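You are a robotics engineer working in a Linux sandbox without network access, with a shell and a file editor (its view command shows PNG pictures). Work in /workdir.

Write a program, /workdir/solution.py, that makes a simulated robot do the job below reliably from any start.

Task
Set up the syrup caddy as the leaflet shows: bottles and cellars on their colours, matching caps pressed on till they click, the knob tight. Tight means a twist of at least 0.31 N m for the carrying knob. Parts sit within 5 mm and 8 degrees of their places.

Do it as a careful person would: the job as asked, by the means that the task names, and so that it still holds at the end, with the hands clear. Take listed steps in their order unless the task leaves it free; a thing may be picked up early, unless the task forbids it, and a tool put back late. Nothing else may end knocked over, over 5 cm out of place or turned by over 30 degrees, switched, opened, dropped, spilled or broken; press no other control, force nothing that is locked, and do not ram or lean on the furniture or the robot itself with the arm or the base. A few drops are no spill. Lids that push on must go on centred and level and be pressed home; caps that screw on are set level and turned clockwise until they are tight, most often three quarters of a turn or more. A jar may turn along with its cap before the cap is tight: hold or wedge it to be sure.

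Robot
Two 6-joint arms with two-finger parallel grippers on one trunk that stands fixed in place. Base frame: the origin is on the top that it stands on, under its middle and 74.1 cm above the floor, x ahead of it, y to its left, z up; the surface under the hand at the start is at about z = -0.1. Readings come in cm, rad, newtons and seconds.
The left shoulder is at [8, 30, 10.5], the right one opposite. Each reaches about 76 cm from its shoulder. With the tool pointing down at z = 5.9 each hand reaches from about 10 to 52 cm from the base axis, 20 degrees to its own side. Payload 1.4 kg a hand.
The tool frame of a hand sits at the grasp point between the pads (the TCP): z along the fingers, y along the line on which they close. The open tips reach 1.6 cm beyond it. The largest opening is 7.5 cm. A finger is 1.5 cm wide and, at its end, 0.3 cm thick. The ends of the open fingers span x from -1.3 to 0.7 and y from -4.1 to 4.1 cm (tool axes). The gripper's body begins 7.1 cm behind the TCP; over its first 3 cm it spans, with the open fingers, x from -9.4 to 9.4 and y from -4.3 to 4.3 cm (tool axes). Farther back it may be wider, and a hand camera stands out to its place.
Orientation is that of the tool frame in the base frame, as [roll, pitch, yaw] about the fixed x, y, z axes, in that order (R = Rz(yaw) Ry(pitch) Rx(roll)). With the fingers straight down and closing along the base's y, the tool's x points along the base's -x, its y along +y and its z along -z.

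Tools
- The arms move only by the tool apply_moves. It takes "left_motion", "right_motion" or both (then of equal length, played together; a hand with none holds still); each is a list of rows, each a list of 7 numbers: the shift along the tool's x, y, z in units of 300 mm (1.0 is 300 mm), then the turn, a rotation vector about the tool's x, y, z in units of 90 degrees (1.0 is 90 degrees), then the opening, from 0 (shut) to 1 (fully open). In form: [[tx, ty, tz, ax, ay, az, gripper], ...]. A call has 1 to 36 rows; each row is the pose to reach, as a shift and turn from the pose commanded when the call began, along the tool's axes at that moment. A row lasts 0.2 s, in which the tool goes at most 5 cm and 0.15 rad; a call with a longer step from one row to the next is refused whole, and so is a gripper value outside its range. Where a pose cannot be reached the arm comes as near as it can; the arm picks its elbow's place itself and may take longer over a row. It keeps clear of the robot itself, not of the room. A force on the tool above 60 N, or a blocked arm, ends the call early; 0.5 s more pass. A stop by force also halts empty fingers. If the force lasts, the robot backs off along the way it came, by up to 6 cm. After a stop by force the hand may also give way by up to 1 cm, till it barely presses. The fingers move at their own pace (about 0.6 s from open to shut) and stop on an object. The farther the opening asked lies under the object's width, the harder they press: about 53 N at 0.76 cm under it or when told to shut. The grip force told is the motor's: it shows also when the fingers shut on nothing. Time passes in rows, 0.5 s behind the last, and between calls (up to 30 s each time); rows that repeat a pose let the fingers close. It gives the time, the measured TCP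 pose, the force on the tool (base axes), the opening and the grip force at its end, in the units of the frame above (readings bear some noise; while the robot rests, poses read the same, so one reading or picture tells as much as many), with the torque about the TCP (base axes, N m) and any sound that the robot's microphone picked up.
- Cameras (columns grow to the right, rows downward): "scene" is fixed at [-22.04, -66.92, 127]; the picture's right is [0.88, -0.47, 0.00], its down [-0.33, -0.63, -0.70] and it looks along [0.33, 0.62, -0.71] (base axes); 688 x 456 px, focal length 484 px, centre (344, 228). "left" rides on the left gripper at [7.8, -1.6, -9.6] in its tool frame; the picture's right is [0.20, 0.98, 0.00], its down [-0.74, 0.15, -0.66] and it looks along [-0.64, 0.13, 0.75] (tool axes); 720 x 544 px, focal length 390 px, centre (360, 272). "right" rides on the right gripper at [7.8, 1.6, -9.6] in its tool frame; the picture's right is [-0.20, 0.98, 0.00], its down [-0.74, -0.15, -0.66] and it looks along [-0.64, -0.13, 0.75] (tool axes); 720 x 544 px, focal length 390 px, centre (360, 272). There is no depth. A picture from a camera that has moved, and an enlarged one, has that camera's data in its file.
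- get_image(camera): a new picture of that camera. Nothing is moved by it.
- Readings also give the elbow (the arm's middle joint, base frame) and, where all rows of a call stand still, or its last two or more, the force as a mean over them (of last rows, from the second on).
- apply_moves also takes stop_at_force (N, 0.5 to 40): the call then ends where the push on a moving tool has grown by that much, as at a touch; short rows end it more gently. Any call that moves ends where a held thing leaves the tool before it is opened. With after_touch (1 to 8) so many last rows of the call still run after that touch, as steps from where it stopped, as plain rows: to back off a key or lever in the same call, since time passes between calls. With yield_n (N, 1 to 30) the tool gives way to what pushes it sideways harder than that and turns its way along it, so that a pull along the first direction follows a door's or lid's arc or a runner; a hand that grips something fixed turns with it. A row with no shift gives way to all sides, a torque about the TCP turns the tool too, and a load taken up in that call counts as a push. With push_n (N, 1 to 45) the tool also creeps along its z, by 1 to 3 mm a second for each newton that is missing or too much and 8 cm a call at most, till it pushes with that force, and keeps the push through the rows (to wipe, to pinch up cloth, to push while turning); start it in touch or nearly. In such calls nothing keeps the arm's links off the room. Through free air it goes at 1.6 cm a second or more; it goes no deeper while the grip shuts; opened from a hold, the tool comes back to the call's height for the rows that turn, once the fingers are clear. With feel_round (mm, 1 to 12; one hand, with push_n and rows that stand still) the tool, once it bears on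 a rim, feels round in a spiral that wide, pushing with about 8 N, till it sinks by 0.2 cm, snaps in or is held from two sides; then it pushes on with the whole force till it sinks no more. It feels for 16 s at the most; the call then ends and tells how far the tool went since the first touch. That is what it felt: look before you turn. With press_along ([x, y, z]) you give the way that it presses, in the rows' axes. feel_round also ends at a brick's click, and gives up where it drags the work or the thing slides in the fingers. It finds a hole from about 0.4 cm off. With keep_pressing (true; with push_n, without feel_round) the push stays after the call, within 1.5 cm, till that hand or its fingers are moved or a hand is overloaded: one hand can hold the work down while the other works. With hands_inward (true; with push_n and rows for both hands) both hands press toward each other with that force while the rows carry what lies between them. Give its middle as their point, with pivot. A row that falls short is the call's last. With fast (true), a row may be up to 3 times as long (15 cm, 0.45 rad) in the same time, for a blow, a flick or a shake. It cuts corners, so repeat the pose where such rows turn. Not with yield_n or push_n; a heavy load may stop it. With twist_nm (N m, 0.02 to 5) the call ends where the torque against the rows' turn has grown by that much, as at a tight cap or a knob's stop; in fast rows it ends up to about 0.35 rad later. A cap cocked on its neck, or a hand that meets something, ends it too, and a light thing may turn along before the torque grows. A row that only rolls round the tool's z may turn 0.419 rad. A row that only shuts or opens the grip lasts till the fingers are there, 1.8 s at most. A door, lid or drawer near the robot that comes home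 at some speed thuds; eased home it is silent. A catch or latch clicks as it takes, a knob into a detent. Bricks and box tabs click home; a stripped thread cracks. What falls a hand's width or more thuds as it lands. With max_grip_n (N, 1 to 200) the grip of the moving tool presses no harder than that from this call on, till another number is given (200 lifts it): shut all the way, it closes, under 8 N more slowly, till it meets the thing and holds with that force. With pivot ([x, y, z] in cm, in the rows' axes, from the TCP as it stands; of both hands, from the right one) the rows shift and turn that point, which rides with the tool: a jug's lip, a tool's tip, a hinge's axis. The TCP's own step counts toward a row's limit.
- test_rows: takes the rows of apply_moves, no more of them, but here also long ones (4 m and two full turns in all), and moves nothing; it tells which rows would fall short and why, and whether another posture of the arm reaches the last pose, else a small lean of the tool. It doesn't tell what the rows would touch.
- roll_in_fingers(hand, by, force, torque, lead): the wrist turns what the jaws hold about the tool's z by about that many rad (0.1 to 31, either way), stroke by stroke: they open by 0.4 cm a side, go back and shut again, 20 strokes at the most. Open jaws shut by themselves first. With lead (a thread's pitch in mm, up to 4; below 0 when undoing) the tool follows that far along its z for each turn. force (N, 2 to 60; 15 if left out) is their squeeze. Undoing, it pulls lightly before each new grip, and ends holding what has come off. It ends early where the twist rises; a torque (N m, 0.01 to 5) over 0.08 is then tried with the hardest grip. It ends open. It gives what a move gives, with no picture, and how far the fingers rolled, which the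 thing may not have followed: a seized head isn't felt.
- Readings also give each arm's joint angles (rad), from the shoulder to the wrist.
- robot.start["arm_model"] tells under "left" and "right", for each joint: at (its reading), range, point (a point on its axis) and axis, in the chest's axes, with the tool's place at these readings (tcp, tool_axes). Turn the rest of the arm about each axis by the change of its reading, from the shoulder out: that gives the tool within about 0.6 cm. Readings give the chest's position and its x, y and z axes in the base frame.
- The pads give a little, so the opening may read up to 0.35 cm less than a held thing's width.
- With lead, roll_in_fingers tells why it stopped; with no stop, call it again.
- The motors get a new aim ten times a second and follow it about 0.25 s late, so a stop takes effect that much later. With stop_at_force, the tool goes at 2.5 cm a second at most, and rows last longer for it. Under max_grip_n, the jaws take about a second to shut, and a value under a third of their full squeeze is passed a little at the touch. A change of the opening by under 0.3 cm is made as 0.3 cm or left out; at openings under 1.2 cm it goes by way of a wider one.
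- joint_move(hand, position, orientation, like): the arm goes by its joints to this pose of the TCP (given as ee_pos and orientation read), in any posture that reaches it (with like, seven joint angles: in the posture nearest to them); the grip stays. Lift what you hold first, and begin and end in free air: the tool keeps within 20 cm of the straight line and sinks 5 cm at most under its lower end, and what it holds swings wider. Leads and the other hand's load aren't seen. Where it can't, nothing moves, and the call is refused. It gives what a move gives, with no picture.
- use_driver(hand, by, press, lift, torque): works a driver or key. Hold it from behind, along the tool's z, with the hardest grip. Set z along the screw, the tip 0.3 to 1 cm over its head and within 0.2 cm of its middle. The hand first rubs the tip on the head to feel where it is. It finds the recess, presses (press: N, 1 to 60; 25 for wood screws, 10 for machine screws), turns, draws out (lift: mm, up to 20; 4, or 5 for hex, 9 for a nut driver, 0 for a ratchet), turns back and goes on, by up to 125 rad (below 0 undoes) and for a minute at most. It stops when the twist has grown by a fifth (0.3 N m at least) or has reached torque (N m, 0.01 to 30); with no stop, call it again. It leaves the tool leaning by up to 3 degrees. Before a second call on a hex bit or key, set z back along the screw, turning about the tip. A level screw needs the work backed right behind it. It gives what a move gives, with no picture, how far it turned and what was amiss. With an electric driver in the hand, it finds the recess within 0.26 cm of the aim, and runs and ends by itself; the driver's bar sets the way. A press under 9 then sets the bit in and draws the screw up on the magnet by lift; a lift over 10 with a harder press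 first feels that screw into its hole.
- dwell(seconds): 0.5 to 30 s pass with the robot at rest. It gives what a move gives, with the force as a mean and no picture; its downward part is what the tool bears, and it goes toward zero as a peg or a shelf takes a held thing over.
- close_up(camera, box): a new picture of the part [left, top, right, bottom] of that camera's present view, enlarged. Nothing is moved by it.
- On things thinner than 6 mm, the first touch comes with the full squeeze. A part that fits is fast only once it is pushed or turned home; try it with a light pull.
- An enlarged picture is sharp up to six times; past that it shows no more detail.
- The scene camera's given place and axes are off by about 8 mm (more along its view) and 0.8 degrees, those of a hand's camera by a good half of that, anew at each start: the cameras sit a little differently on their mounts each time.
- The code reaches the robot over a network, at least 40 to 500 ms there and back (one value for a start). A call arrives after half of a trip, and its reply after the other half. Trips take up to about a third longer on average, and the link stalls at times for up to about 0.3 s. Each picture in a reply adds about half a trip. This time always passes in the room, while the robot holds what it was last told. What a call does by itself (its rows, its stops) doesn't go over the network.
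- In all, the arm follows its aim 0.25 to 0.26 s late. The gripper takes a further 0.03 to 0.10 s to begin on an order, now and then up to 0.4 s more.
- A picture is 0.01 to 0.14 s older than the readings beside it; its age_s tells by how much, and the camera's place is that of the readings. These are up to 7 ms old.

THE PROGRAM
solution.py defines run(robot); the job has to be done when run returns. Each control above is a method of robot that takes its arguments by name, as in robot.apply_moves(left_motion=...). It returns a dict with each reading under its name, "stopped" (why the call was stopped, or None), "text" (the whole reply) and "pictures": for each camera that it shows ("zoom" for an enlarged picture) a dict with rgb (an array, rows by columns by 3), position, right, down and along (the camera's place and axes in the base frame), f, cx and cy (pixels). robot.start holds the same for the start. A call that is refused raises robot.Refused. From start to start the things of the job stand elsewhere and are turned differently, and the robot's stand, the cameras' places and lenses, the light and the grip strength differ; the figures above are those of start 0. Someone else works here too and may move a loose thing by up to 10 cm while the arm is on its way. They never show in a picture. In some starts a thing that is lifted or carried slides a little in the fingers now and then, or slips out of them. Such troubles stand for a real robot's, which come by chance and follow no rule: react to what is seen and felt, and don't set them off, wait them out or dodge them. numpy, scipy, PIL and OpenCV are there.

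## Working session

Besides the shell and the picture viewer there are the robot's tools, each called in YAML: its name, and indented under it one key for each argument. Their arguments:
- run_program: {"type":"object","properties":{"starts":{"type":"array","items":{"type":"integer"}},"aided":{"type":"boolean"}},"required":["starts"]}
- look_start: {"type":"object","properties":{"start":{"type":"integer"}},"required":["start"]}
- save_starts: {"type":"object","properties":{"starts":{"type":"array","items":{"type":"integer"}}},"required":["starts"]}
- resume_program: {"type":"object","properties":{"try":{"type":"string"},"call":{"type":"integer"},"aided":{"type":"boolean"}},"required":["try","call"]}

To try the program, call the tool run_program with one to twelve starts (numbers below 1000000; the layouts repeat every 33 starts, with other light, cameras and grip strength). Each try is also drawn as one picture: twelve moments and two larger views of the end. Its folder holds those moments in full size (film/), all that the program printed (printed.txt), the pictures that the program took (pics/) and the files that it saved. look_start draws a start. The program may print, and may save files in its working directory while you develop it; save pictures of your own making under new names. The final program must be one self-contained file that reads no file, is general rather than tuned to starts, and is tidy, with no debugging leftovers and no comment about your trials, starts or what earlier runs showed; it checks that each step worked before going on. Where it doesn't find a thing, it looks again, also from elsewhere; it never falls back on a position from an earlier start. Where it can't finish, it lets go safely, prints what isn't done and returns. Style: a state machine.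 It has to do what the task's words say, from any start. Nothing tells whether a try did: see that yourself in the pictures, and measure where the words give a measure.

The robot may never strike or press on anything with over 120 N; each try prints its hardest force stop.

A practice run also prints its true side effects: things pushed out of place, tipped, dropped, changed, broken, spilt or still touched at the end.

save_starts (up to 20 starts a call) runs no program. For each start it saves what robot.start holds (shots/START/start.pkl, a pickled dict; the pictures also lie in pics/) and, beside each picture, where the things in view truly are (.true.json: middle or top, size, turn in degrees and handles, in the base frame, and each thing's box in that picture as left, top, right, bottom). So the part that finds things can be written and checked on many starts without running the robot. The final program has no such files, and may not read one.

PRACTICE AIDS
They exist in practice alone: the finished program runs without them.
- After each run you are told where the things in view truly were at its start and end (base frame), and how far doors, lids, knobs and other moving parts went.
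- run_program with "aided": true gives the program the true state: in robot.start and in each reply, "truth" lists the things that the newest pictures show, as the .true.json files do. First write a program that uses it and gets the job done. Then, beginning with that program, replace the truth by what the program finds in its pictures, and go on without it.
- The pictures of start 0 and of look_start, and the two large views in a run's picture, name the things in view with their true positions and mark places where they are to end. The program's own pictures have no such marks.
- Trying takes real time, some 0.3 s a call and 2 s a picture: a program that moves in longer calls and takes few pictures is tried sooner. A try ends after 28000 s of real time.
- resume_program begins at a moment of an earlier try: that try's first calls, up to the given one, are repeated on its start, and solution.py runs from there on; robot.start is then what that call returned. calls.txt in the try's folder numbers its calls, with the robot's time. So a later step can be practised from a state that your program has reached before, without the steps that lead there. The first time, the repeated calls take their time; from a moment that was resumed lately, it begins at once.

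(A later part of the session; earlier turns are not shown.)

```bash
cd /workdir/dev; cat p0_geom.py p1_shapes.py
```

```text
import collections
import functools
import itertools

import cv2
import numpy as np
from scipy import ndimage
from scipy.sparse.csgraph import dijkstra
from scipy.spatial import ConvexHull
from scipy.spatial.transform import Rotation

# Lengths are in cm, angles in rad; poses are 4 x 4 matrices.
DEG = np.pi / 180
UP = np.array([0.0, 0.0, 1.0])
HANDS = ("left", "right")
JOINT_LEVERS = np.array([35, 35, 35, 25, 25, 25])    # about how far the hand goes per rad of each joint


# ---------------------------------------------------------------- geometry

def unit(v):
    v = np.asarray(v, float)
    return v / np.maximum(np.linalg.norm(v, axis=-1, keepdims=True), 1e-12)


def wrap(angle, period=2 * np.pi):
    return (angle + period / 2) % period - period / 2


def shift(x=0.0, y=0.0, z=0.0):
    """A pure translation; the arguments may be arrays."""
    xyz = np.stack(np.broadcast_arrays(x, y, z), -1)
    T = np.broadcast_to(np.eye(4), xyz.shape[:-1] + (4, 4)).copy()
    T[..., :3, 3] = xyz
    return T


def turn(axis, angle):
    """A pure rotation about the x (0), y (1) or z (2) axis; the angle may be an array."""
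    c, s = np.cos(angle), np.sin(angle)
    T = np.broadcast_to(np.eye(4), np.shape(c) + (4, 4)).copy()
    i, j = (axis + 1) % 3, (axis + 2) % 3
    T[..., i, i], T[..., j, j], T[..., i, j], T[..., j, i] = c, c, -s, s
    return T


def from_vector(v):
    """The poses with translation v[:3] and rotation vector v[3:]."""
    v = np.array(v, float)
    T = shift(v[..., 0], v[..., 1], v[..., 2])
    T[..., :3, :3] = Rotation.from_rotvec(v[..., 3:6]).as_matrix()
    return T


def to_vector(T):
    return np.concatenate([T[..., :3, 3], Rotation.from_matrix(T[..., :3, :3]).as_rotvec()], -1)


def small_vector(T):
    """A quicker to_vector for poses that turn only a little."""
    return np.concatenate([T[..., :3, 3], (T[..., (2, 0, 1), (1, 2, 0)] - T[..., (1, 2, 0), (2, 0, 1)]) / 2], -1)


def inverse(T):
    out = np.array(T)
    out[..., :3, :3] = np.swapaxes(T[..., :3, :3], -1, -2)
    out[..., :3, 3] = -np.einsum("...ij,...j->...i", out[..., :3, :3], T[..., :3, 3])
    return out


def apply(T, points):
    points = np.asarray(points, float)
    if points.ndim == 1:
        return T[..., :3, :3] @ points + T[..., :3, 3]
    return points @ np.swapaxes(T[..., :3, :3], -1, -2) + T[..., None, :3, 3]


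def adjoint(T):
    """Carries a small motion (shift, turn) from the frame T into its parent frame."""
    (x, y, z), out = T[:3, 3], np.zeros((6, 6))
    out[:3, :3] = out[3:, 3:] = T[:3, :3]
    out[:3, 3:] = np.array([[0, -z, y], [z, 0, -x], [-y, x, 0]]) @ T[:3, :3]
    return out


def spread(shifts, turns_in_degrees):
    """The covariance of a pose that is uncertain by so much along and about its axes."""
    return np.diag(np.r_[np.broadcast_to(shifts, 3), np.broadcast_to(turns_in_degrees, 3) * DEG] ** 2)


def lean_of(T):
    return np.arccos(np.clip(T[2, 2], -1, 1))


def yaw_of(T):
    return np.arctan2(T[1, 0], T[0, 0])


def upright(T, z):
    """The pose stood upright at this height."""
    return shift(T[0, 3], T[1, 3], z) @ turn(2, yaw_of(T))


def hand_turn(yaw, tilt):
    """Fingers down, swung forward by tilt towards the heading yaw; they close level."""
    return turn(2, yaw) @ turn(1, np.pi - np.asarray(tilt))


def read_pose(reply, hand):
    T = shift(*reply[hand + "_ee_pos"])
    T[:3, :3] = Rotation.from_euler("xyz", reply[hand + "_orientation"]).as_matrix()
    return T


# -------------------------------------------------------------- kinematics

class Chain:
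    """One arm: base yaw, shoulder, elbow, wrist pitch, wrist yaw and roll."""

    def __init__(self, start, hand):
        model = start["arm_model"][hand]
        at, point = np.array(model["at"]), np.array(model["point"]) + start["chest position"]
        axes = np.array(model["tool_axes"])
        tcp = np.array(model["tcp"]) + start["chest position"]
        self.foot = np.r_[point[0, :2], 0.0]
        self.shoulder = np.array([np.linalg.norm(point[1, :2] - point[0, :2]), 0.0, point[1, 2]])
        self.upper = np.linalg.norm(point[3] - point[1])
        self.fore = np.linalg.norm(point[4] - point[3])
        self.bend = np.arccos(unit(point[3] - point[1]) @ unit(point[4] - point[3])) - at[3]
        self.wrist = (point[5] - point[4]) @ axes[2]
        self.tool = np.array([(tcp - point[6]) @ axes[0], 0.0, (tcp - point[5]) @ axes[2]])
        span = np.array(model["range"])
        self.high = np.array([2.4, span[1, 1], span[3, 1], span[4, 1], np.ptp(span[5]) / 2, span[6, 1]])
        self.low = np.array([-2.4, span[1, 0], 0.2 - self.bend, span[4, 0], -self.high[4], span[6, 0]])

    def frames(self, q):
        """The frames at the shoulder, elbow, wrist pitch, wrist centre and tool."""
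        q = np.moveaxis(np.asarray(q, float), -1, 0)
        shoulder = shift(*self.foot) @ turn(2, q[0]) @ shift(*self.shoulder) @ turn(1, q[1])
        elbow = shoulder @ shift(z=self.upper) @ turn(1, q[2] + self.bend)
        pitch = elbow @ shift(z=self.fore) @ turn(1, q[3] - self.bend)
        centre = pitch @ shift(z=self.wrist) @ turn(0, q[4])
        return shoulder, elbow, pitch, centre, centre @ turn(2, q[5]) @ shift(*self.tool)

    def forward(self, q):
        return self.frames(q)[-1]

    def solve(self, T):
        """The joints for tool poses; out of reach gives an elbow angle below its limit."""
        centre = apply(T, -self.tool) - self.foot
        yaw = np.arctan2(centre[..., 1], centre[..., 0])
        R = (turn(2, -yaw) @ T)[..., :3, :3]
        pitch = np.arctan2(R[..., 0, 2], R[..., 2, 2]) % (2 * np.pi)
        side = -np.arcsin(np.clip(R[..., 1, 2], -1, 1))
        roll = np.arctan2(R[..., 1, 0], R[..., 1, 1])
        x = np.hypot(centre[..., 0], centre[..., 1]) - self.shoulder[0] - self.wrist * np.sin(pitch)
        z = centre[..., 2] - self.shoulder[2] - self.wrist * np.cos(pitch)
        cosine = (x * x + z * z - self.upper ** 2 - self.fore ** 2) / (2 * self.upper * self.fore)
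        fold = np.arccos(np.clip(cosine, -1, 1))
        lift = np.arctan2(x, z) - np.arctan2(self.fore * np.sin(fold), self.upper + self.fore * np.cos(fold))
        elbow = fold - self.bend - np.maximum(cosine - 1, 0)
        return np.stack([yaw, lift, elbow, pitch - lift - fold + self.bend, side, roll], -1)

    def room(self, q):
        """How far the joints are from their nearest limit."""
        return np.minimum(q - self.low, self.high - q).min(-1)
from p0_geom import *  # DEV


# ------------------------------------------------------------------ shapes

# How the colour changes across an edge, from outside a painted face to inside it.
TINT = {None: (0, 0, 0), "red": (0.9, -0.7, -0.3), "green": (-1.0, 0.8, 0.2), "blue": (-0.7, -0.3, 1.0),
        "yellow": (0.55, 0.45, -1.0), "black": (-0.58, -0.58, -0.58), "white": (0.58, 0.58, 0.58)}
# Hue, its tolerance and the least saturation of the paints.
PAINT = {"red": (358, 17, 0.4), "yellow": (48, 13, 0.5), "green": (143, 35, 0.22), "blue": (222, 20, 0.3)}

# The caddy's frame is at the foot of its post, on top of its base; its slot lies towards +y.
BASE_HEIGHT = 1.2
POST_TOP, POST_SHOULDER = 13.3, 11.8
SLOT_Y, SLOT_TOP = 7.7, 1.35
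SPOTS = {"green": (6.0, 3.1), "blue": (-6.0, 3.1), "red": (6.0, -3.1), "yellow": (-6.0, -3.1),
         "black": (0.0, 4.0), "white": (0.0, -4.0)}
SHORT_SPACER, LONG_SPACER, PLATE_HUB, PLATE_THICKNESS, BOTTLE_HEIGHT = 2.6, 6.1, 3.2, 0.4, 9.6
KNOB_SEAT, CAP_SEAT = SHORT_SPACER + PLATE_HUB + LONG_SPACER, 8.4
THREAD_PITCH, TIGHT = 0.125, 0.31    # cm per turn of the knob; N m
TRAY_FLOOR, TRAY_RIBS, TRAY_RIMS = 0.4, 1.3, (1.1, 1.6)


def circle(n):
    angle = (np.arange(n) + 0.5) * 2 * np.pi / n
    return np.stack([np.cos(angle), np.sin(angle), np.zeros(n)], 1)


class Solid:
    """A convex body; round holes along z let the sight through."""

    def __init__(self, corners, holes=()):
        self.corners, self.holes = np.array(corners, float), holes
        self.hull = ConvexHull(self.corners)
        self.planes = np.unique(self.hull.equations.round(4), axis=0)

    @classmethod
    def box(cls, xs, ys, zs, holes=()):
        return cls(list(itertools.product(xs, ys, zs)), holes)

    @classmethod
    def lathe(cls, *profile):
        return cls(np.vstack([circle(12) * r * 1.02 + UP * z for r, z in profile]))

    def distance(self, points):
        return (points @ self.planes[:, :3].T + self.planes[:, 3]).max(-1)

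    def hides(self, eye, points, grow):
        """Whether the body, grown by so much, lies between the eye and each point."""
        start = points @ self.planes[:, :3].T + self.planes[:, 3] - grow
        rate = (eye - points) @ self.planes[:, :3].T
        cross = -start / np.where(np.abs(rate) < 1e-9, 1e-9, rate)
        enter = np.where(rate < -1e-9, cross, 0.0).max(1)
        leave = np.where(rate >= -1e-9, cross, 1.0).min(1)
        hidden = enter < leave
        for x, y, radius in self.holes:
            ends = [points + t[:, None] * (eye - points) for t in (enter, np.maximum(enter, leave))]
            hidden &= np.maximum(*[np.hypot(p[:, 0] - x, p[:, 1] - y) for p in ends]) > radius - grow
        return hidden

    def skin(self, spacing):
        """The corners, and points about so far apart over the surface."""
        points = []
        for a, b, c in self.corners[self.hull.simplices]:
            n = int(2 * max(np.linalg.norm(side) for side in (b - a, c - a, c - b)) / spacing) + 1
            points += [a + (b - a) * i / n + (c - a) * j / n for i in range(n + 1) for j in range(n + 1 - i)]
        points = np.array(points)
        cells = np.round(points / spacing)
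        order = np.argsort(np.linalg.norm(points / spacing - cells, axis=1))
        return np.vstack([self.corners, points[order][np.unique(cells[order], axis=0, return_index=True)[1]]])


class Shape:
    """What a thing looks like (its edges and painted faces) and the room it takes."""

    def __init__(self, *solids, symmetry=0.0, crisp=1.0):
        self.solids = solids
        self.symmetry = symmetry    # the turn after which it looks the same again; 0 if it is round
        self.crisp = crisp          # the share of its edges that shows at best
        self.corners = np.vstack([solid.corners for solid in solids])
        self.low, self.high = self.corners.min(0), self.corners.max(0)
        self.middle = (self.low + self.high) / 2
        self.reach = np.linalg.norm(self.corners - self.middle, axis=1).max()
        self.edges, self.flanks, self.faces, self.clues = [], [], [], []

    def add_edge(self, points, along, outward, tint, facing):
        """An edge; facing 1 or -1 keeps only its near or its far part."""
        size = np.ones((len(points), 1))
        self.edges.append(np.hstack([points, along * size, outward * size, TINT[tint] * size, facing * size]))
        return self

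    def ring(self, r, z, tint=None, at=(0, 0), outward=(1, 0), facing=0, n=36, clue=False):
        radial = circle(n)
        if clue:
            self.clue(None, r, z, at)
        return self.add_edge(np.r_[at, z] + r * radial, np.cross(UP, radial),
                             outward[0] * radial + outward[1] * UP, tint, facing)

    def line(self, a, b, outward, tint=None, facing=0, n=8):
        steps, along = (np.arange(n)[:, None] + 1.0) / (n + 1), np.subtract(b, a)
        return self.add_edge(a + steps * along, unit(along), unit(outward), tint, facing)

    def frame(self, half_x, half_y, z, tint=None, y=0.0, n=(8, 8)):
        for s in (-1, 1):
            self.line((-half_x, y + s * half_y, z), (half_x, y + s * half_y, z), (0, s, 0), tint, n=n[0])
            self.line((s * half_x, y - half_y, z), (s * half_x, y + half_y, z), (s, 0, 0), tint, n=n[1])
        return self

    def flank(self, r0, z0, r1, z1, tint=None, n=6):
        """The two outlines of a cone or cylinder."""
        steps = (np.arange(n) + 0.5) / n
        self.flanks.append((r0 + steps * (r1 - r0), z0 + steps * (z1 - z0), (r1 - r0) / (z1 - z0), tint))
        return self

    def face(self, paint, r, z, at=(0, 0), side=False):
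        self.faces.append((paint, np.r_[at, z] + r * circle(16), circle(16) if side else UP))
        return self

    def clue(self, paint, r, z, at=(0, 0)):
        """What to search the table for: a level ring or, with a paint, the near side of a band."""
        self.clues.append(((paint, r, z), np.r_[at, 0.0]))
        return self

    def outline(self, eye):
        """Points on the edges as seen from the eye, with their direction, outward normal and tint."""
        rows = np.vstack(self.edges)
        level = np.cross(rows[:, 3:6], UP)
        level *= np.where((level * rows[:, 6:9]).sum(1) < -1e-6, -1, 1)[:, None]
        rows = [rows[rows[:, 12] * ((eye - rows[:, :3]) * level).sum(1) >= 0, :12]]
        away, bearing = np.hypot(eye[0], eye[1]), np.arctan2(eye[1], eye[0])
        for r, z, slope, tint in self.flanks:
            cosine = (r[0] + slope * (eye[2] - z[0])) / max(away, 1e-6)
            for side in (-1, 1) if abs(cosine) < 0.9 else ():
                radial = turn(2, bearing + side * np.arccos(cosine))[:3, 0]
                rest = np.r_[unit(slope * radial + UP), unit(radial - slope * UP), TINT[tint]]
                rows.append(np.hstack([np.outer(r, radial) + np.outer(z, UP), np.tile(rest, (len(r), 1))]))
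        return np.vstack(rows)

    def hides(self, eye, points, grow):
        rays, to_middle = unit(points - eye), self.middle - eye
        close = to_middle @ to_middle - (rays @ to_middle) ** 2 < (self.reach + 0.5) ** 2
        hidden = np.zeros(len(points), bool)
        if close.any():
            hidden[close] = np.any([solid.hides(eye, points[close], grow) for solid in self.solids], 0)
        return hidden

    def distance(self, points):
        return np.min([solid.distance(points) for solid in self.solids], 0)

    @functools.lru_cache(maxsize=None)
    def skin(self, spacing=1.1):
        points = np.vstack([solid.skin(spacing) for solid in self.solids])
        return points[self.distance(points) > -0.05]


class Group(Shape):
    """Several shapes that move as one; the members are (shape, pose in the group) pairs."""

    def __init__(self, members):
        super().__init__(Solid(np.vstack([apply(pose, shape.corners) for shape, pose in members])),
                         symmetry=2 * np.pi, crisp=0.9)
        self.members = members

    def outline(self, eye):
        parts = []
        for shape, pose in self.members:
            points, along, outward, tint = np.hsplit(shape.outline(apply(inverse(pose), eye)), 4)
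            parts.append(np.hstack([apply(pose, points), along @ pose[:3, :3].T, outward @ pose[:3, :3].T, tint]))
        return np.vstack(parts)

    def hides(self, eye, points, grow):
        return np.any([shape.hides(apply(inverse(pose), eye), apply(inverse(pose), points), grow)
                       for shape, pose in self.members], 0)


def caddy_shape():
    shape = Shape(Solid.box((-9.5, 9.5), (-6.7, 6.7), (-BASE_HEIGHT, 0)),
                  Solid.box((-0.6, 0.6), (-0.6, 0.6), (0, POST_SHOULDER)),
                  Solid.lathe((0.39, POST_SHOULDER), (0.39, POST_TOP)),
                  Solid.box((-3.4, 3.4), (SLOT_Y - 0.54, SLOT_Y + 0.54), (-BASE_HEIGHT, SLOT_TOP)),
                  symmetry=2 * np.pi)
    for colour, at in SPOTS.items():
        shape.ring(2.183 if colour in PAINT else 1.44, 0, colour, at, n=40 if colour in PAINT else 24)
        if colour in PAINT:
            shape.face(colour, 1.5, 0, at).clue(colour, 0, 0, at)
    for x, y in itertools.product((-0.58, 0.58), repeat=2):
        shape.line((x, y, 5), (x, y, POST_SHOULDER), (x, y, 0), n=6)
    shape.frame(3.12, 0.28, SLOT_TOP, "black", SLOT_Y, (16, 4)).frame(3.39, 0.535, SLOT_TOP, None, SLOT_Y, (16, 5))
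    return shape.flank(0.38, POST_SHOULDER + 0.1, 0.38, POST_TOP - 0.2, n=3)


def spacer_shape(height):
    shape = Shape(Solid.lathe((1.29, 0), (1.29, height - 0.05)))
    shape.ring(1.265, height, "white", clue=True).ring(0.91, height - 0.09, "black", clue=True)
    return shape.flank(1.3, 0.1, 1.3, height - 0.1, n=int(2 * height) + 1).ring(1.3, 0.03, facing=1)


def plate_shape():
    holes = [(*at, 2.43 if colour in PAINT else 1.63) for colour, at in SPOTS.items()]
    shape = Shape(Solid.box((-9.2, 9.2), (-6.3, 6.3), (0, PLATE_THICKNESS), holes),
                  Solid.lathe((1.3, PLATE_THICKNESS), (1.3, PLATE_HUB)), symmetry=np.pi)
    for x, y, r in holes:
        shape.ring(r, PLATE_THICKNESS, at=(x, y), n=32 if r > 2 else 24, clue=True)
    shape.frame(9.2, 6.3, PLATE_THICKNESS, n=(20, 14))
    return shape.frame(0.62, 0.62, PLATE_HUB, "black", n=(4, 4)).ring(1.3, PLATE_HUB, n=16)


def cellar_shape():
    shape = Shape(Solid.lathe((1.5, 0), (1.5, 5.55)), Solid.lathe((1.35, 5.55), (1.35, 6.76), (0.8, 7.37)), crisp=0.8)
    shape.ring(0.8, 7.37, n=24, clue=True).ring(1.35, 6.76, clue=True).ring(1.35, 5.55, facing=1)
    shape.ring(1.5, 5.55, clue=True).flank(1.35, 5.6, 1.35, 6.7, n=3)
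    return shape.flank(1.5, 0.2, 1.5, 5.4, n=12).ring(1.5, 0.03, facing=1, n=24)


def knob_shape():
    shape = Shape(Solid.lathe((1.3, 0), (1.3, 1.87)), Solid.lathe((1.8, 1.87), (1.8, 3.38), (1.3, 3.88)))
    shape.ring(1.3, 3.88, clue=True).ring(1.8, 3.38, facing=1).ring(1.8, 3.38, "red", facing=-1, clue=True)
    shape.ring(1.8, 1.87, facing=1).ring(1.3, 0, "red", facing=1)
    shape.flank(1.8, 1.87, 1.8, 3.38, "red").flank(1.3, 0, 1.3, 1.8, "red").flank(1.8, 3.38, 1.3, 3.88, "red", n=2)
    return shape.face("red", 1.57, 3.66).face("red", 1.85, 2.6, side=True).clue("red", 0, 3.0)


def bottle_shape(colour):
    shape = Shape(Solid.lathe((2.3, 0), (2.3, 6.8), (1.45, 8.1)), Solid.lathe((1.45, 8.1), (1.45, 9.55)), crisp=0.9)
    shape.ring(2.34, 6.61, colour, outward=(0.01, 1), facing=1, n=56)
    shape.ring(2.34, 3.5, colour, outward=(0.01, -1), facing=1, n=56).flank(2.34, 3.5, 2.34, 6.6, colour, n=4)
    shape.ring(1.455, 9.57, clue=True, n=24).ring(1.15, 9.57, n=16).flank(1.455, 8.2, 1.455, 9.3, n=3)
    for z in (3.85, 6.25):
        shape.face(colour, 2.36, z, side=True).clue(colour, 2.34, z)
    return shape


def cap_shape(colour):
    shape = Shape(Solid.lathe((1.9, 0), (1.9, 1.56), (0.57, 1.96)), Solid.lathe((0.57, 1.96), (0.3, 3.28)))
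    shape.ring(1.9, 1.56, facing=1, n=48).ring(1.9, 1.56, colour, facing=-1, n=48, clue=True)
    shape.ring(1.9, 0, colour, facing=1, n=48).ring(0.3, 3.28, n=12)
    shape.flank(1.925, 0.1, 1.925, 1.5, colour, n=4).flank(0.57, 1.96, 0.3, 3.28, n=4)
    return shape.face(colour, 1.4, 1.75).face(colour, 1.96, 0.8, side=True).clue(colour, 0, 1.3)


def sign_shape():
    shape = Shape(Solid.box((-3, 3), (-0.2, 0.2), (0, 7.5)), symmetry=np.pi)
    for s in (-1, 1):
        y = 0.2 * s
        shape.line((-3, y, 7.5), (3, y, 7.5), (0, s, 0), "white", n=14)
        shape.line((2.98 * s, -0.2, 7.5), (2.98 * s, 0.2, 7.5), (s, 0, 0), n=3)
        shape.line((2.98 * s, -0.2, 0), (2.98 * s, 0.2, 0), (s, 0, 0), facing=1, n=3)
        shape.line((-3, y, 6.5), (3, y, 6.5), (0, 0.01 * s, 1), "white", facing=1, n=14)
        for x in (-2.98, 2.98):
            shape.line((x, y, 1.2), (x, y, 6.4), (x, 0, 0), n=11)
        shape.faces.append(("red", np.linspace((-2.5, 1.1 * y, 7), (2.5, 1.1 * y, 7), 8), np.array([0, s, 0])))
    for x in np.linspace(-2.6, 2.6, 7):
        shape.clue("white", 0.01, 7.5, (x, 0))
    return shape


# A finger's sections in the tool frame: z, its front and back along x, and its thickness.
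FINGER = ((1.6, 0.5, -0.75, 0.27), (-1.35, 0.72, -3.0, 0.75), (-5.4, 0.9, -6.2, 2.45), (-7.5, 0.9, -9.5, 2.6))
FULL_OPENING = 7.5
PAD = np.array([-0.25, 0.0, 0.8])   # the point between the pads where things are held


@functools.lru_cache(maxsize=None)
def hand_shape(opening):
    """The gripper's body and its fingers."""
    solids = [Solid.box((-9.4, 1.2), (-4.3, 4.3), (-9.0, -6.2))]
    for side, sections in itertools.product((-1, 1), zip(FINGER, FINGER[1:])):
        solids.append(Solid([(x, side * (opening / 2 + y), z) for z, front, back, thick in sections
                             for x in (front, back) for y in (0, thick)]))
    return Shape(*solids)
```

```bash
cd /workdir/dev; cat p2_vision.py p3_calib.py
```

```text
from p1_shapes import *  # DEV


# ------------------------------------------------------------------ vision

def camera_pose(picture):
    T = shift(*picture["position"])
    u, _, vt = np.linalg.svd(np.array([picture[axis] for axis in ("right", "down", "along")]).T)
    T[:3, :3] = u @ vt
    return T


class Fit:
    """A shape's pose in a camera's frame, and how well the picture bears it out."""

    def __init__(self, pose, seen=0, quality=0.0, rows=None):
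        self.pose, self.seen, self.quality = pose, seen, quality
        self.rows = rows    # its evidence: six weighted equations for a small change of the pose


class View:
    """A picture, and the fitting of shapes to its edges. Poses here are in the camera's frame."""

    def __init__(self, picture):
        self.rgb = picture["rgb"]
        self.f, self.centre = picture["f"], np.array([picture["cx"], picture["cy"]]) - 0.5
        self.size = np.array(self.rgb.shape[1::-1])

    @functools.lru_cache(maxsize=18)
    def layer(self, blur):
        return cv2.GaussianBlur(self.rgb.astype(np.float32), (0, 0), blur)

    def project(self, points):
        return points[..., :2] / np.maximum(points[..., 2:], 0.1) * self.f + self.centre

    def free(self, blocker):
        """A mask of the picture that is 1 where the blocker does not hide the view."""
        u, v = np.meshgrid(*[np.arange(3.5, size, 8) for size in self.size])
        rays = np.c_[(np.c_[u.ravel(), v.ravel()] - self.centre) / self.f, np.ones(u.size)]
        mask = self.visible(40 * rays, [blocker]).reshape(u.shape).astype(np.float32)
        return cv2.resize(cv2.erode(mask, np.ones((3, 3))), tuple(self.size))

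    def inside(self, uv, border=3):
        return ((uv > border) & (uv < self.size - 1 - border)).all(-1)

    def sample(self, uv, blur=0.8):
        flat = uv.reshape(-1, uv.shape[-2], 2).astype(np.float32)
        colours = cv2.remap(self.layer(blur), flat, None, cv2.INTER_LINEAR, borderMode=cv2.BORDER_REPLICATE)
        return colours.reshape(uv.shape[:-1] + (3,))

    def visible(self, points, blockers, own=None):
        """Which of these points show; own is the (shape, pose) that they lie on."""
        clear = self.inside(self.project(points)) & (points[:, 2] > 2)
        for shape, pose, grow in list(blockers) + ([(*own, -0.06)] if own else []):
            if clear.any():
                local = inverse(pose)
                clear[clear] = ~shape.hides(local[:3, 3], apply(local, points[clear]), grow)
        return clear

    def outline(self, shape, pose, blockers):
        rows = shape.outline(inverse(pose)[:3, 3])
        return rows[self.visible(apply(pose, rows[:, :3]), blockers, (shape, pose))]

    def trace(self, rows, pose):
        """The edge points in the picture, with their directions along and across."""
        uv = self.project(apply(pose, rows[:, :3]))
        along = unit(self.project(apply(pose, rows[:, :3] + 0.01 * rows[:, 3:6])) - uv)
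        across = along[..., ::-1] * (-1, 1)
        outward = self.project(apply(pose, rows[:, :3] + 0.01 * rows[:, 6:9])) - uv
        return uv, along, across * np.where((across * outward).sum(-1) < 0, -1, 1)[..., None]

    @staticmethod
    def contrast(inner, outer, tint):
        step = inner - outer
        return np.where(tint.any(-1), (step * tint).sum(-1), np.sqrt((step * step).sum(-1)))

    def search(self, shape, pose, blockers, offsets, step):
        """The poses among pose @ offsets (about step cm apart) whose edges agree best with the picture."""
        rows = self.outline(shape, pose, blockers)
        if len(rows) < 8:
            return [pose]
        rows = rows[np.linspace(0, len(rows) - 1, min(len(rows), 90)).astype(int)]
        pixels = step * self.f / np.linalg.norm(apply(pose, shape.middle))
        blur = 0.8 * 2 ** int(np.clip(np.round(np.log2(pixels / 2.0)), 0, 3))
        poses = pose @ offsets
        _, along, across = self.trace(rows, pose)
        uv = self.project(apply(poses, rows[:, :3]))
        inner, outer, ahead, behind = (self.sample(uv + d * blur, blur) for d in (-across, across, along, -along))
        normal, tangent = self.contrast(inner, outer, rows[:, 9:]), np.linalg.norm(ahead - behind, axis=-1)
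        floor = 2.0 + 0.03 * (inner + outer).sum(-1) / 3
        score = (np.maximum(normal - 0.7 * tangent, 0) / (np.abs(normal) + floor) * self.inside(uv)).mean(1)
        best = []
        for _ in range(3):
            k = score.argmax()
            best.append(poses[k])
            score[np.abs(uv - uv[k]).max((1, 2)) < 2.2 * pixels] = -1
        return best

    def find_edges(self, rows, pose, reach):
        """The strongest edge within reach pixels of each point."""
        uv, along, across = self.trace(rows, pose)
        steps = np.arange(-reach - 1, reach + 1.1, 0.5)
        line = uv[:, None] + steps[:, None] * across[:, None]
        before, middle, after = (self.sample(line + k * along[:, None]) for k in (-1.2, 0, 1.2))
        colour = (before + middle + after) / 3
        strength = self.contrast(colour[:, :-2], colour[:, 2:], rows[:, None, 9:])
        steps = steps[1:-1]
        peak = (strength[:, 1:-1] >= strength[:, :-2]) & (strength[:, 1:-1] >= strength[:, 2:])
        k = (np.sqrt(np.maximum(strength[:, 1:-1], 0)) * peak * np.exp(-0.5 * (steps[1:-1] / reach) ** 2)).argmax(1) + 1
        i = np.arange(len(k))
        a, b, c = strength[i, k - 1], strength[i, k], strength[i, k + 1]
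        offset = steps[k] + 0.5 * np.clip(0.5 * (a - c) / np.minimum(a - 2 * b + c, -1e-6), -1, 1)
        sideways = np.linalg.norm(after[i, k + 1] - before[i, k + 1], axis=1) / 2.4
        clean = peak[i, k - 1] & (b > 2.5 + 0.02 * colour[i, k + 1].mean(1)) & (b > 1.7 * sideways)
        return uv + offset[:, None] * across, across, clean

    def fit(self, shape, pose, blockers, covariance, expected=None, reach=4.0):
        """Refine a pose on the edges; the covariance tells how far it may lie from the expected one."""
        expected = pose if expected is None else expected
        scale = self.f / np.linalg.norm(apply(pose, shape.middle))
        noise = 0.45 + 0.008 * scale
        prior = np.zeros((7, 7))
        prior[:6, :6], prior[6, 6] = np.linalg.inv(covariance), (0.5 * noise) ** -2
        swell = 0.0
        for stage, window in enumerate((reach * noise * 1.6, 4.0 * noise, 3.0 * noise)):
            if stage < 2:
                rows = self.outline(shape, pose, blockers)
            if len(rows) < 8:
                return Fit(pose)
            edge, across, clean = self.find_edges(rows, pose, window)
            for _ in range(3):
                points = apply(pose, rows[:, :3])
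                miss = ((self.project(points) - edge) * across).sum(1) + swell
                pull = np.c_[across, -(across * points[:, :2]).sum(1) / points[:, 2]] * self.f / points[:, 2:]
                pull = pull @ pose[:3, :3]
                slope = np.c_[pull, np.cross(rows[:, :3], pull), np.ones(len(rows))]
                weight = clean / (1 + (miss / (0.25 * window)) ** 2) / noise ** 2
                state = np.r_[to_vector(inverse(expected) @ pose), swell]
                change = -np.linalg.solve(slope.T @ (weight[:, None] * slope) + prior,
                                          slope.T @ (weight * miss) + prior @ state)
                pose, swell = pose @ from_vector(change[:6]), swell + change[6]
        miss += slope @ change
        matched = clean & (np.abs(miss) < 1.3 * noise)
        system = np.c_[slope[:, 6], slope[:, :6], miss] * np.sqrt(weight)[:, None]
        system = np.vstack([system, np.r_[1, np.zeros(6), swell] * np.sqrt(prior[6, 6])])
        quality = matched.mean() / shape.crisp * min(1.0, self.painted(shape, pose, blockers) / 0.5)
        return Fit(pose, len(rows), quality, np.linalg.qr(system, mode="r")[1:7, 1:])

    def locate(self, shape, pose, blockers, covariance, offsets, step):
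        """Search round a pose, then refine the best candidates."""
        fits = [self.fit(shape, start, blockers, covariance, pose)
                for start in self.search(shape, pose, blockers, offsets, step)]
        most = max(fit.seen for fit in fits)
        return max(fits, key=lambda fit: fit.quality * min(1.0, fit.seen / (0.8 * most + 1)))

    def painted(self, shape, pose, blockers):
        """The share of the shape's painted faces that shows the right colour."""
        hits = []
        for paint, points, normals in shape.faces:
            points = apply(pose, points[(unit(inverse(pose)[:3, 3] - points) * normals).sum(1) > 0.33] + 0.01 * UP)
            points = points[self.visible(points, blockers, (shape, pose))]
            if len(points):
                hits.extend(has_paint(self.sample(self.project(points)[None]), paint)[0])
        return np.mean(hits) if len(hits) > 4 else 1.0


def has_paint(rgb, paint):
    hue, saturation, value = np.moveaxis(cv2.cvtColor(rgb / 255, cv2.COLOR_RGB2HSV), -1, 0)
    middle, tolerance, least = PAINT[paint]
    return (np.abs(wrap(hue - middle, 360)) < tolerance) & (saturation > least) & (value > 0.1)


def grid(step, x=0.0, y=0.0, z=0.0, pitch=0.0, yaw=0.0, lever=5.0, about=(0, 0, 0)):
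    """Pose offsets up to these bounds, about step cm apart for points at the lever's distance."""
    axes = [np.arange(-np.floor(bound / size + 0.5), np.floor(bound / size + 0.5) + 1) * size
            for bound, size in zip((x, y, z, 0, pitch, yaw), [step] * 3 + [step / lever] * 3)]
    offsets = from_vector(np.stack(np.meshgrid(*axes), -1).reshape(-1, 6))
    return shift(*about) @ offsets @ inverse(shift(*about))
from p2_vision import *  # DEV


# ------------------------------------------------------------- calibration

class ArmModel:
    """Where an arm's tool and camera truly are for given motor readings; z = 0 is the table top."""

    # Joint offsets, camera mount, stand, sag per N m and play: what to expect, and how surely.
    USUAL = np.r_[np.zeros(14), 0.6, np.r_[0, -0.8, 0, 0.05, 0.11, 0.22, 1.1, -0.08, 0, 0, 0, -0.04, -0.03] * DEG]
    DOUBT = np.r_[np.r_[0.5, 0.5, 0.8, 3.0, 1.5, 3.0] * DEG, [0.6] * 3, [0.45 * DEG] * 3,
                  0.15, 0.15, 0.6, [0.45 * DEG] * 3, np.r_[0.03, 0.05, 0.12, 0.35, [0.03] * 6] * DEG]

    def __init__(self, start, hand):
        self.chain = Chain(start, hand)
        self.mount = inverse(read_pose(start, hand)) @ camera_pose(start["pictures"][hand])
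        self.home = self.chain.solve(read_pose(start, hand))
        self.errors = self.USUAL.copy()

    def load(self, q):
        """The torques (N m) that the arm's own weight puts on its joints."""
        frames = self.chain.frames(q)
        at = [frame[..., :3, 3] for frame in frames]
        centres = [(at[k] + at[k + 1]) / 2 for k in range(3)] + [at[3], apply(frames[4], (-3.6, 0, -9))]
        torque = np.zeros(np.shape(q))
        for k, axis in enumerate((1, 1, 1, 0)):
            for mass, centre in zip((1.5, 1.0, 0.47, 0.4, 0.6)[k:], centres[k:]):
                torque[..., k + 1] += (np.cross(centre - at[k], -0.0981 * mass * UP) * frames[k][..., :3, axis]).sum(-1)
        return torque

    def bend(self, q, lag, errors):
        """How far the joints truly are from their readings."""
        sag = np.zeros(errors.shape[:-1] + (6,))
        sag[..., 1:5] = errors[..., 18:22]
        return errors[..., :6] + sag * self.load(q) + errors[..., 22:28] * np.tanh(lag / 0.002)

    def base(self, errors):
        """Carries the bent arm's frames into the table's; the tool's place reads about true where it starts."""
        read, bent = (self.chain.forward(self.home + off)[..., :3, 3] for off in (0, self.bend(self.home, 0.0, errors)))
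        return shift(*read) @ from_vector(errors[..., 12:18]) @ shift(*-bent.T)

    def frames(self, q, lag=0.0):
        base = self.base(self.errors)
        return [base @ frame for frame in self.chain.frames(q + self.bend(q, lag, self.errors))]

    def tool(self, q, lag=0.0):
        return self.frames(q, lag)[-1]

    def eye(self):
        """The camera in the tool frame."""
        return self.mount @ from_vector(self.errors[6:12])

    def joints_for(self, T):
        """The readings at which the tool is truly at T."""
        true = self.chain.solve(inverse(self.base(self.errors)) @ T)
        return true - self.bend(true - self.errors[:6], 0.0, self.errors)

    def room(self, q):
        """How far both the readings and the true joints are from their limits."""
        true = self.chain.solve(shift(z=-self.errors[14]) @ self.tool(q))
        return np.minimum(self.chain.room(q), self.chain.room(true))

    def cameras(self, q, lag):
        """The camera's poses at these readings, and how they move with each of the errors."""
        errors = self.errors + np.vstack([np.zeros(28), 1e-5 * np.eye(28)])
        q, lag = q[:, None], lag[:, None]
        poses = (self.base(errors) @ self.chain.forward(q + self.bend(q, lag, errors))
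                 @ self.mount @ from_vector(errors[:, 6:12]))
        return poses[:, 0], small_vector(inverse(poses[:, :1]) @ poses[:, 1:]).swapaxes(1, 2) / 1e-5


class Landmark:
    """The place of a thing for as long as it rests."""

    def __init__(self, pose, covariance):
        self.pose, self.expected, self.covariance = pose, pose, covariance


class Shot:
    """A hand camera's picture, with the arm's readings and the landmarks found in it."""

    def __init__(self, picture, model, aim, opening):
        self.view, self.model, self.opening = View(picture), model, round(opening, 1)
        self.q = model.chain.solve(camera_pose(picture) @ inverse(model.mount))
        self.lag = aim - self.q
        self.sightings = {}
        self.slip = np.eye(4)   # how the camera stood off the calibration in this one picture

    def camera(self):
        return self.model.tool(self.q, self.lag) @ self.model.eye()

    def own_hand(self):
        return hand_shape(self.opening), inverse(self.model.eye()), 0.2

    def correction(self):
        """Takes true poses near this view to those that the calibration will report there."""
        return self.camera() @ inverse(self.camera() @ self.slip)


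class Calibration:
    """Adjusts both arms' errors and the landmarks to all that the hand cameras have seen."""

    VIEW_NOISE = spread(0.04, 0.08)
    SHAPE_NOISE = spread(0.015, 0.1)

    def __init__(self, start):
        self.models = {hand: ArmModel(start, hand) for hand in HANDS}
        self.shots = []
        self.adjust(robust=False)

    def soften(self, fit):
        """A fit's evidence, less the part that flaws of the shape could account for."""
        slope = fit.rows[:, :6]
        return np.linalg.solve(np.linalg.cholesky(np.eye(6) + slope @ self.SHAPE_NOISE @ slope.T), fit.rows)

    def add(self, shot, fits):
        """fits maps landmarks to their fits in the shot."""
        if fits and not shot.sightings:
            self.shots.append(shot)
        shot.sightings.update({mark: [inverse(fit.pose), self.soften(fit), 1.0] for mark, fit in fits.items()})
        for k in range(3 if fits else 0):
            self.adjust(robust=k > 1)

    def doubt(self, shot, mark):
        """The covariance of a landmark's pose as this shot should show it."""
        cameras, motions = shot.model.cameras(shot.q[None], shot.lag[None])
        by_camera = -adjoint(inverse(mark.pose) @ cameras[0])
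        slope = np.zeros((6, len(self.covariance)))
        slope[:, self.columns[shot.model]] = by_camera @ motions[0]
        rest = by_camera @ self.VIEW_NOISE @ by_camera.T
        if mark in self.columns:
            slope[:, self.columns[mark]] = np.eye(6)
        else:
            rest = rest + mark.covariance
        return slope @ self.covariance @ slope.T + rest

    def surprise(self, fit, pose, covariance):
        """How unlikely (chi squared) a fit is for a thing that was expected at the pose."""
        rows = self.soften(fit)
        off = rows[:, :6] @ to_vector(inverse(fit.pose) @ pose) + rows[:, 6]
        return off @ np.linalg.solve(np.eye(6) + rows[:, :6] @ covariance @ rows[:, :6].T, off)

    def adjust(self, robust):
        marks = list(dict.fromkeys(mark for shot in self.shots for mark in shot.sightings))
        self.columns = {model: np.arange(28) + 28 * k for k, model in enumerate(self.models.values())}
        self.columns.update({mark: np.arange(6) + 56 + 6 * k for k, mark in enumerate(marks)})
        size = 56 + 6 * len(marks)
        normal, gradient, slips = np.zeros((size, size)), np.zeros(size), []
        for mark in marks:
            cols, sureness = self.columns[mark], np.linalg.inv(mark.covariance)
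            normal[np.ix_(cols, cols)] = sureness
            gradient[cols] = sureness @ to_vector(inverse(mark.expected) @ mark.pose)
        for model in self.models.values():
            own, shots = self.columns[model], [shot for shot in self.shots if shot.model is model]
            normal[own, own] = model.DOUBT ** -2
            gradient[own] = (model.errors - model.USUAL) / model.DOUBT ** 2
            if not shots:
                continue
            cameras, motions = model.cameras(np.array([s.q for s in shots]), np.array([s.lag for s in shots]))
            for shot, camera, motion in zip(shots, cameras, motions):
                by_camera, by_marks, miss = self.linearise(camera, shot.sightings, robust)
                system = np.c_[by_camera @ motion, by_marks, miss]
                weighted = np.linalg.solve(np.eye(len(miss)) + by_camera @ self.VIEW_NOISE @ by_camera.T, system)
                cols = np.concatenate([own] + [self.columns[mark] for mark in shot.sightings])
                normal[np.ix_(cols, cols)] += system[:, :-1].T @ weighted[:, :-1]
                gradient[cols] += system[:, :-1].T @ weighted[:, -1]
                slips.append((shot, cols, -self.VIEW_NOISE @ by_camera.T @ weighted))
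        self.covariance = np.linalg.inv(normal)
        change = -self.covariance @ gradient
        for model in self.models.values():
            model.errors = model.errors + change[self.columns[model]]
        for mark in marks:
            mark.pose = mark.pose @ from_vector(change[self.columns[mark]])
        for shot, cols, slip in slips:
            shot.slip = from_vector(slip @ np.r_[change[cols], 1])

    def linearise(self, camera, sightings, robust):
        count = 6 * len(sightings)
        by_camera, by_marks, miss = np.zeros((count, 6)), np.zeros((count, count)), np.zeros(count)
        unturn = inverse(camera)
        for k, (mark, sighting) in enumerate(sightings.items()):
            unfit, rows, _ = sighting
            pose = unturn @ mark.pose
            off = rows[:, :6] @ small_vector(unfit @ pose) + rows[:, 6]
            slope = -rows[:, :6] @ adjoint(inverse(pose))
            if robust:
                misfit = off @ np.linalg.solve(np.eye(6) + slope @ self.VIEW_NOISE @ slope.T, off)
                sighting[2] = (1 + misfit / 15) ** -0.5
            part = slice(6 * k, 6 * k + 6)
            by_camera[part], by_marks[part, part], miss[part] = (sighting[2] * x for x in (slope, rows[:, :6], off))
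        return by_camera, by_marks, miss
```

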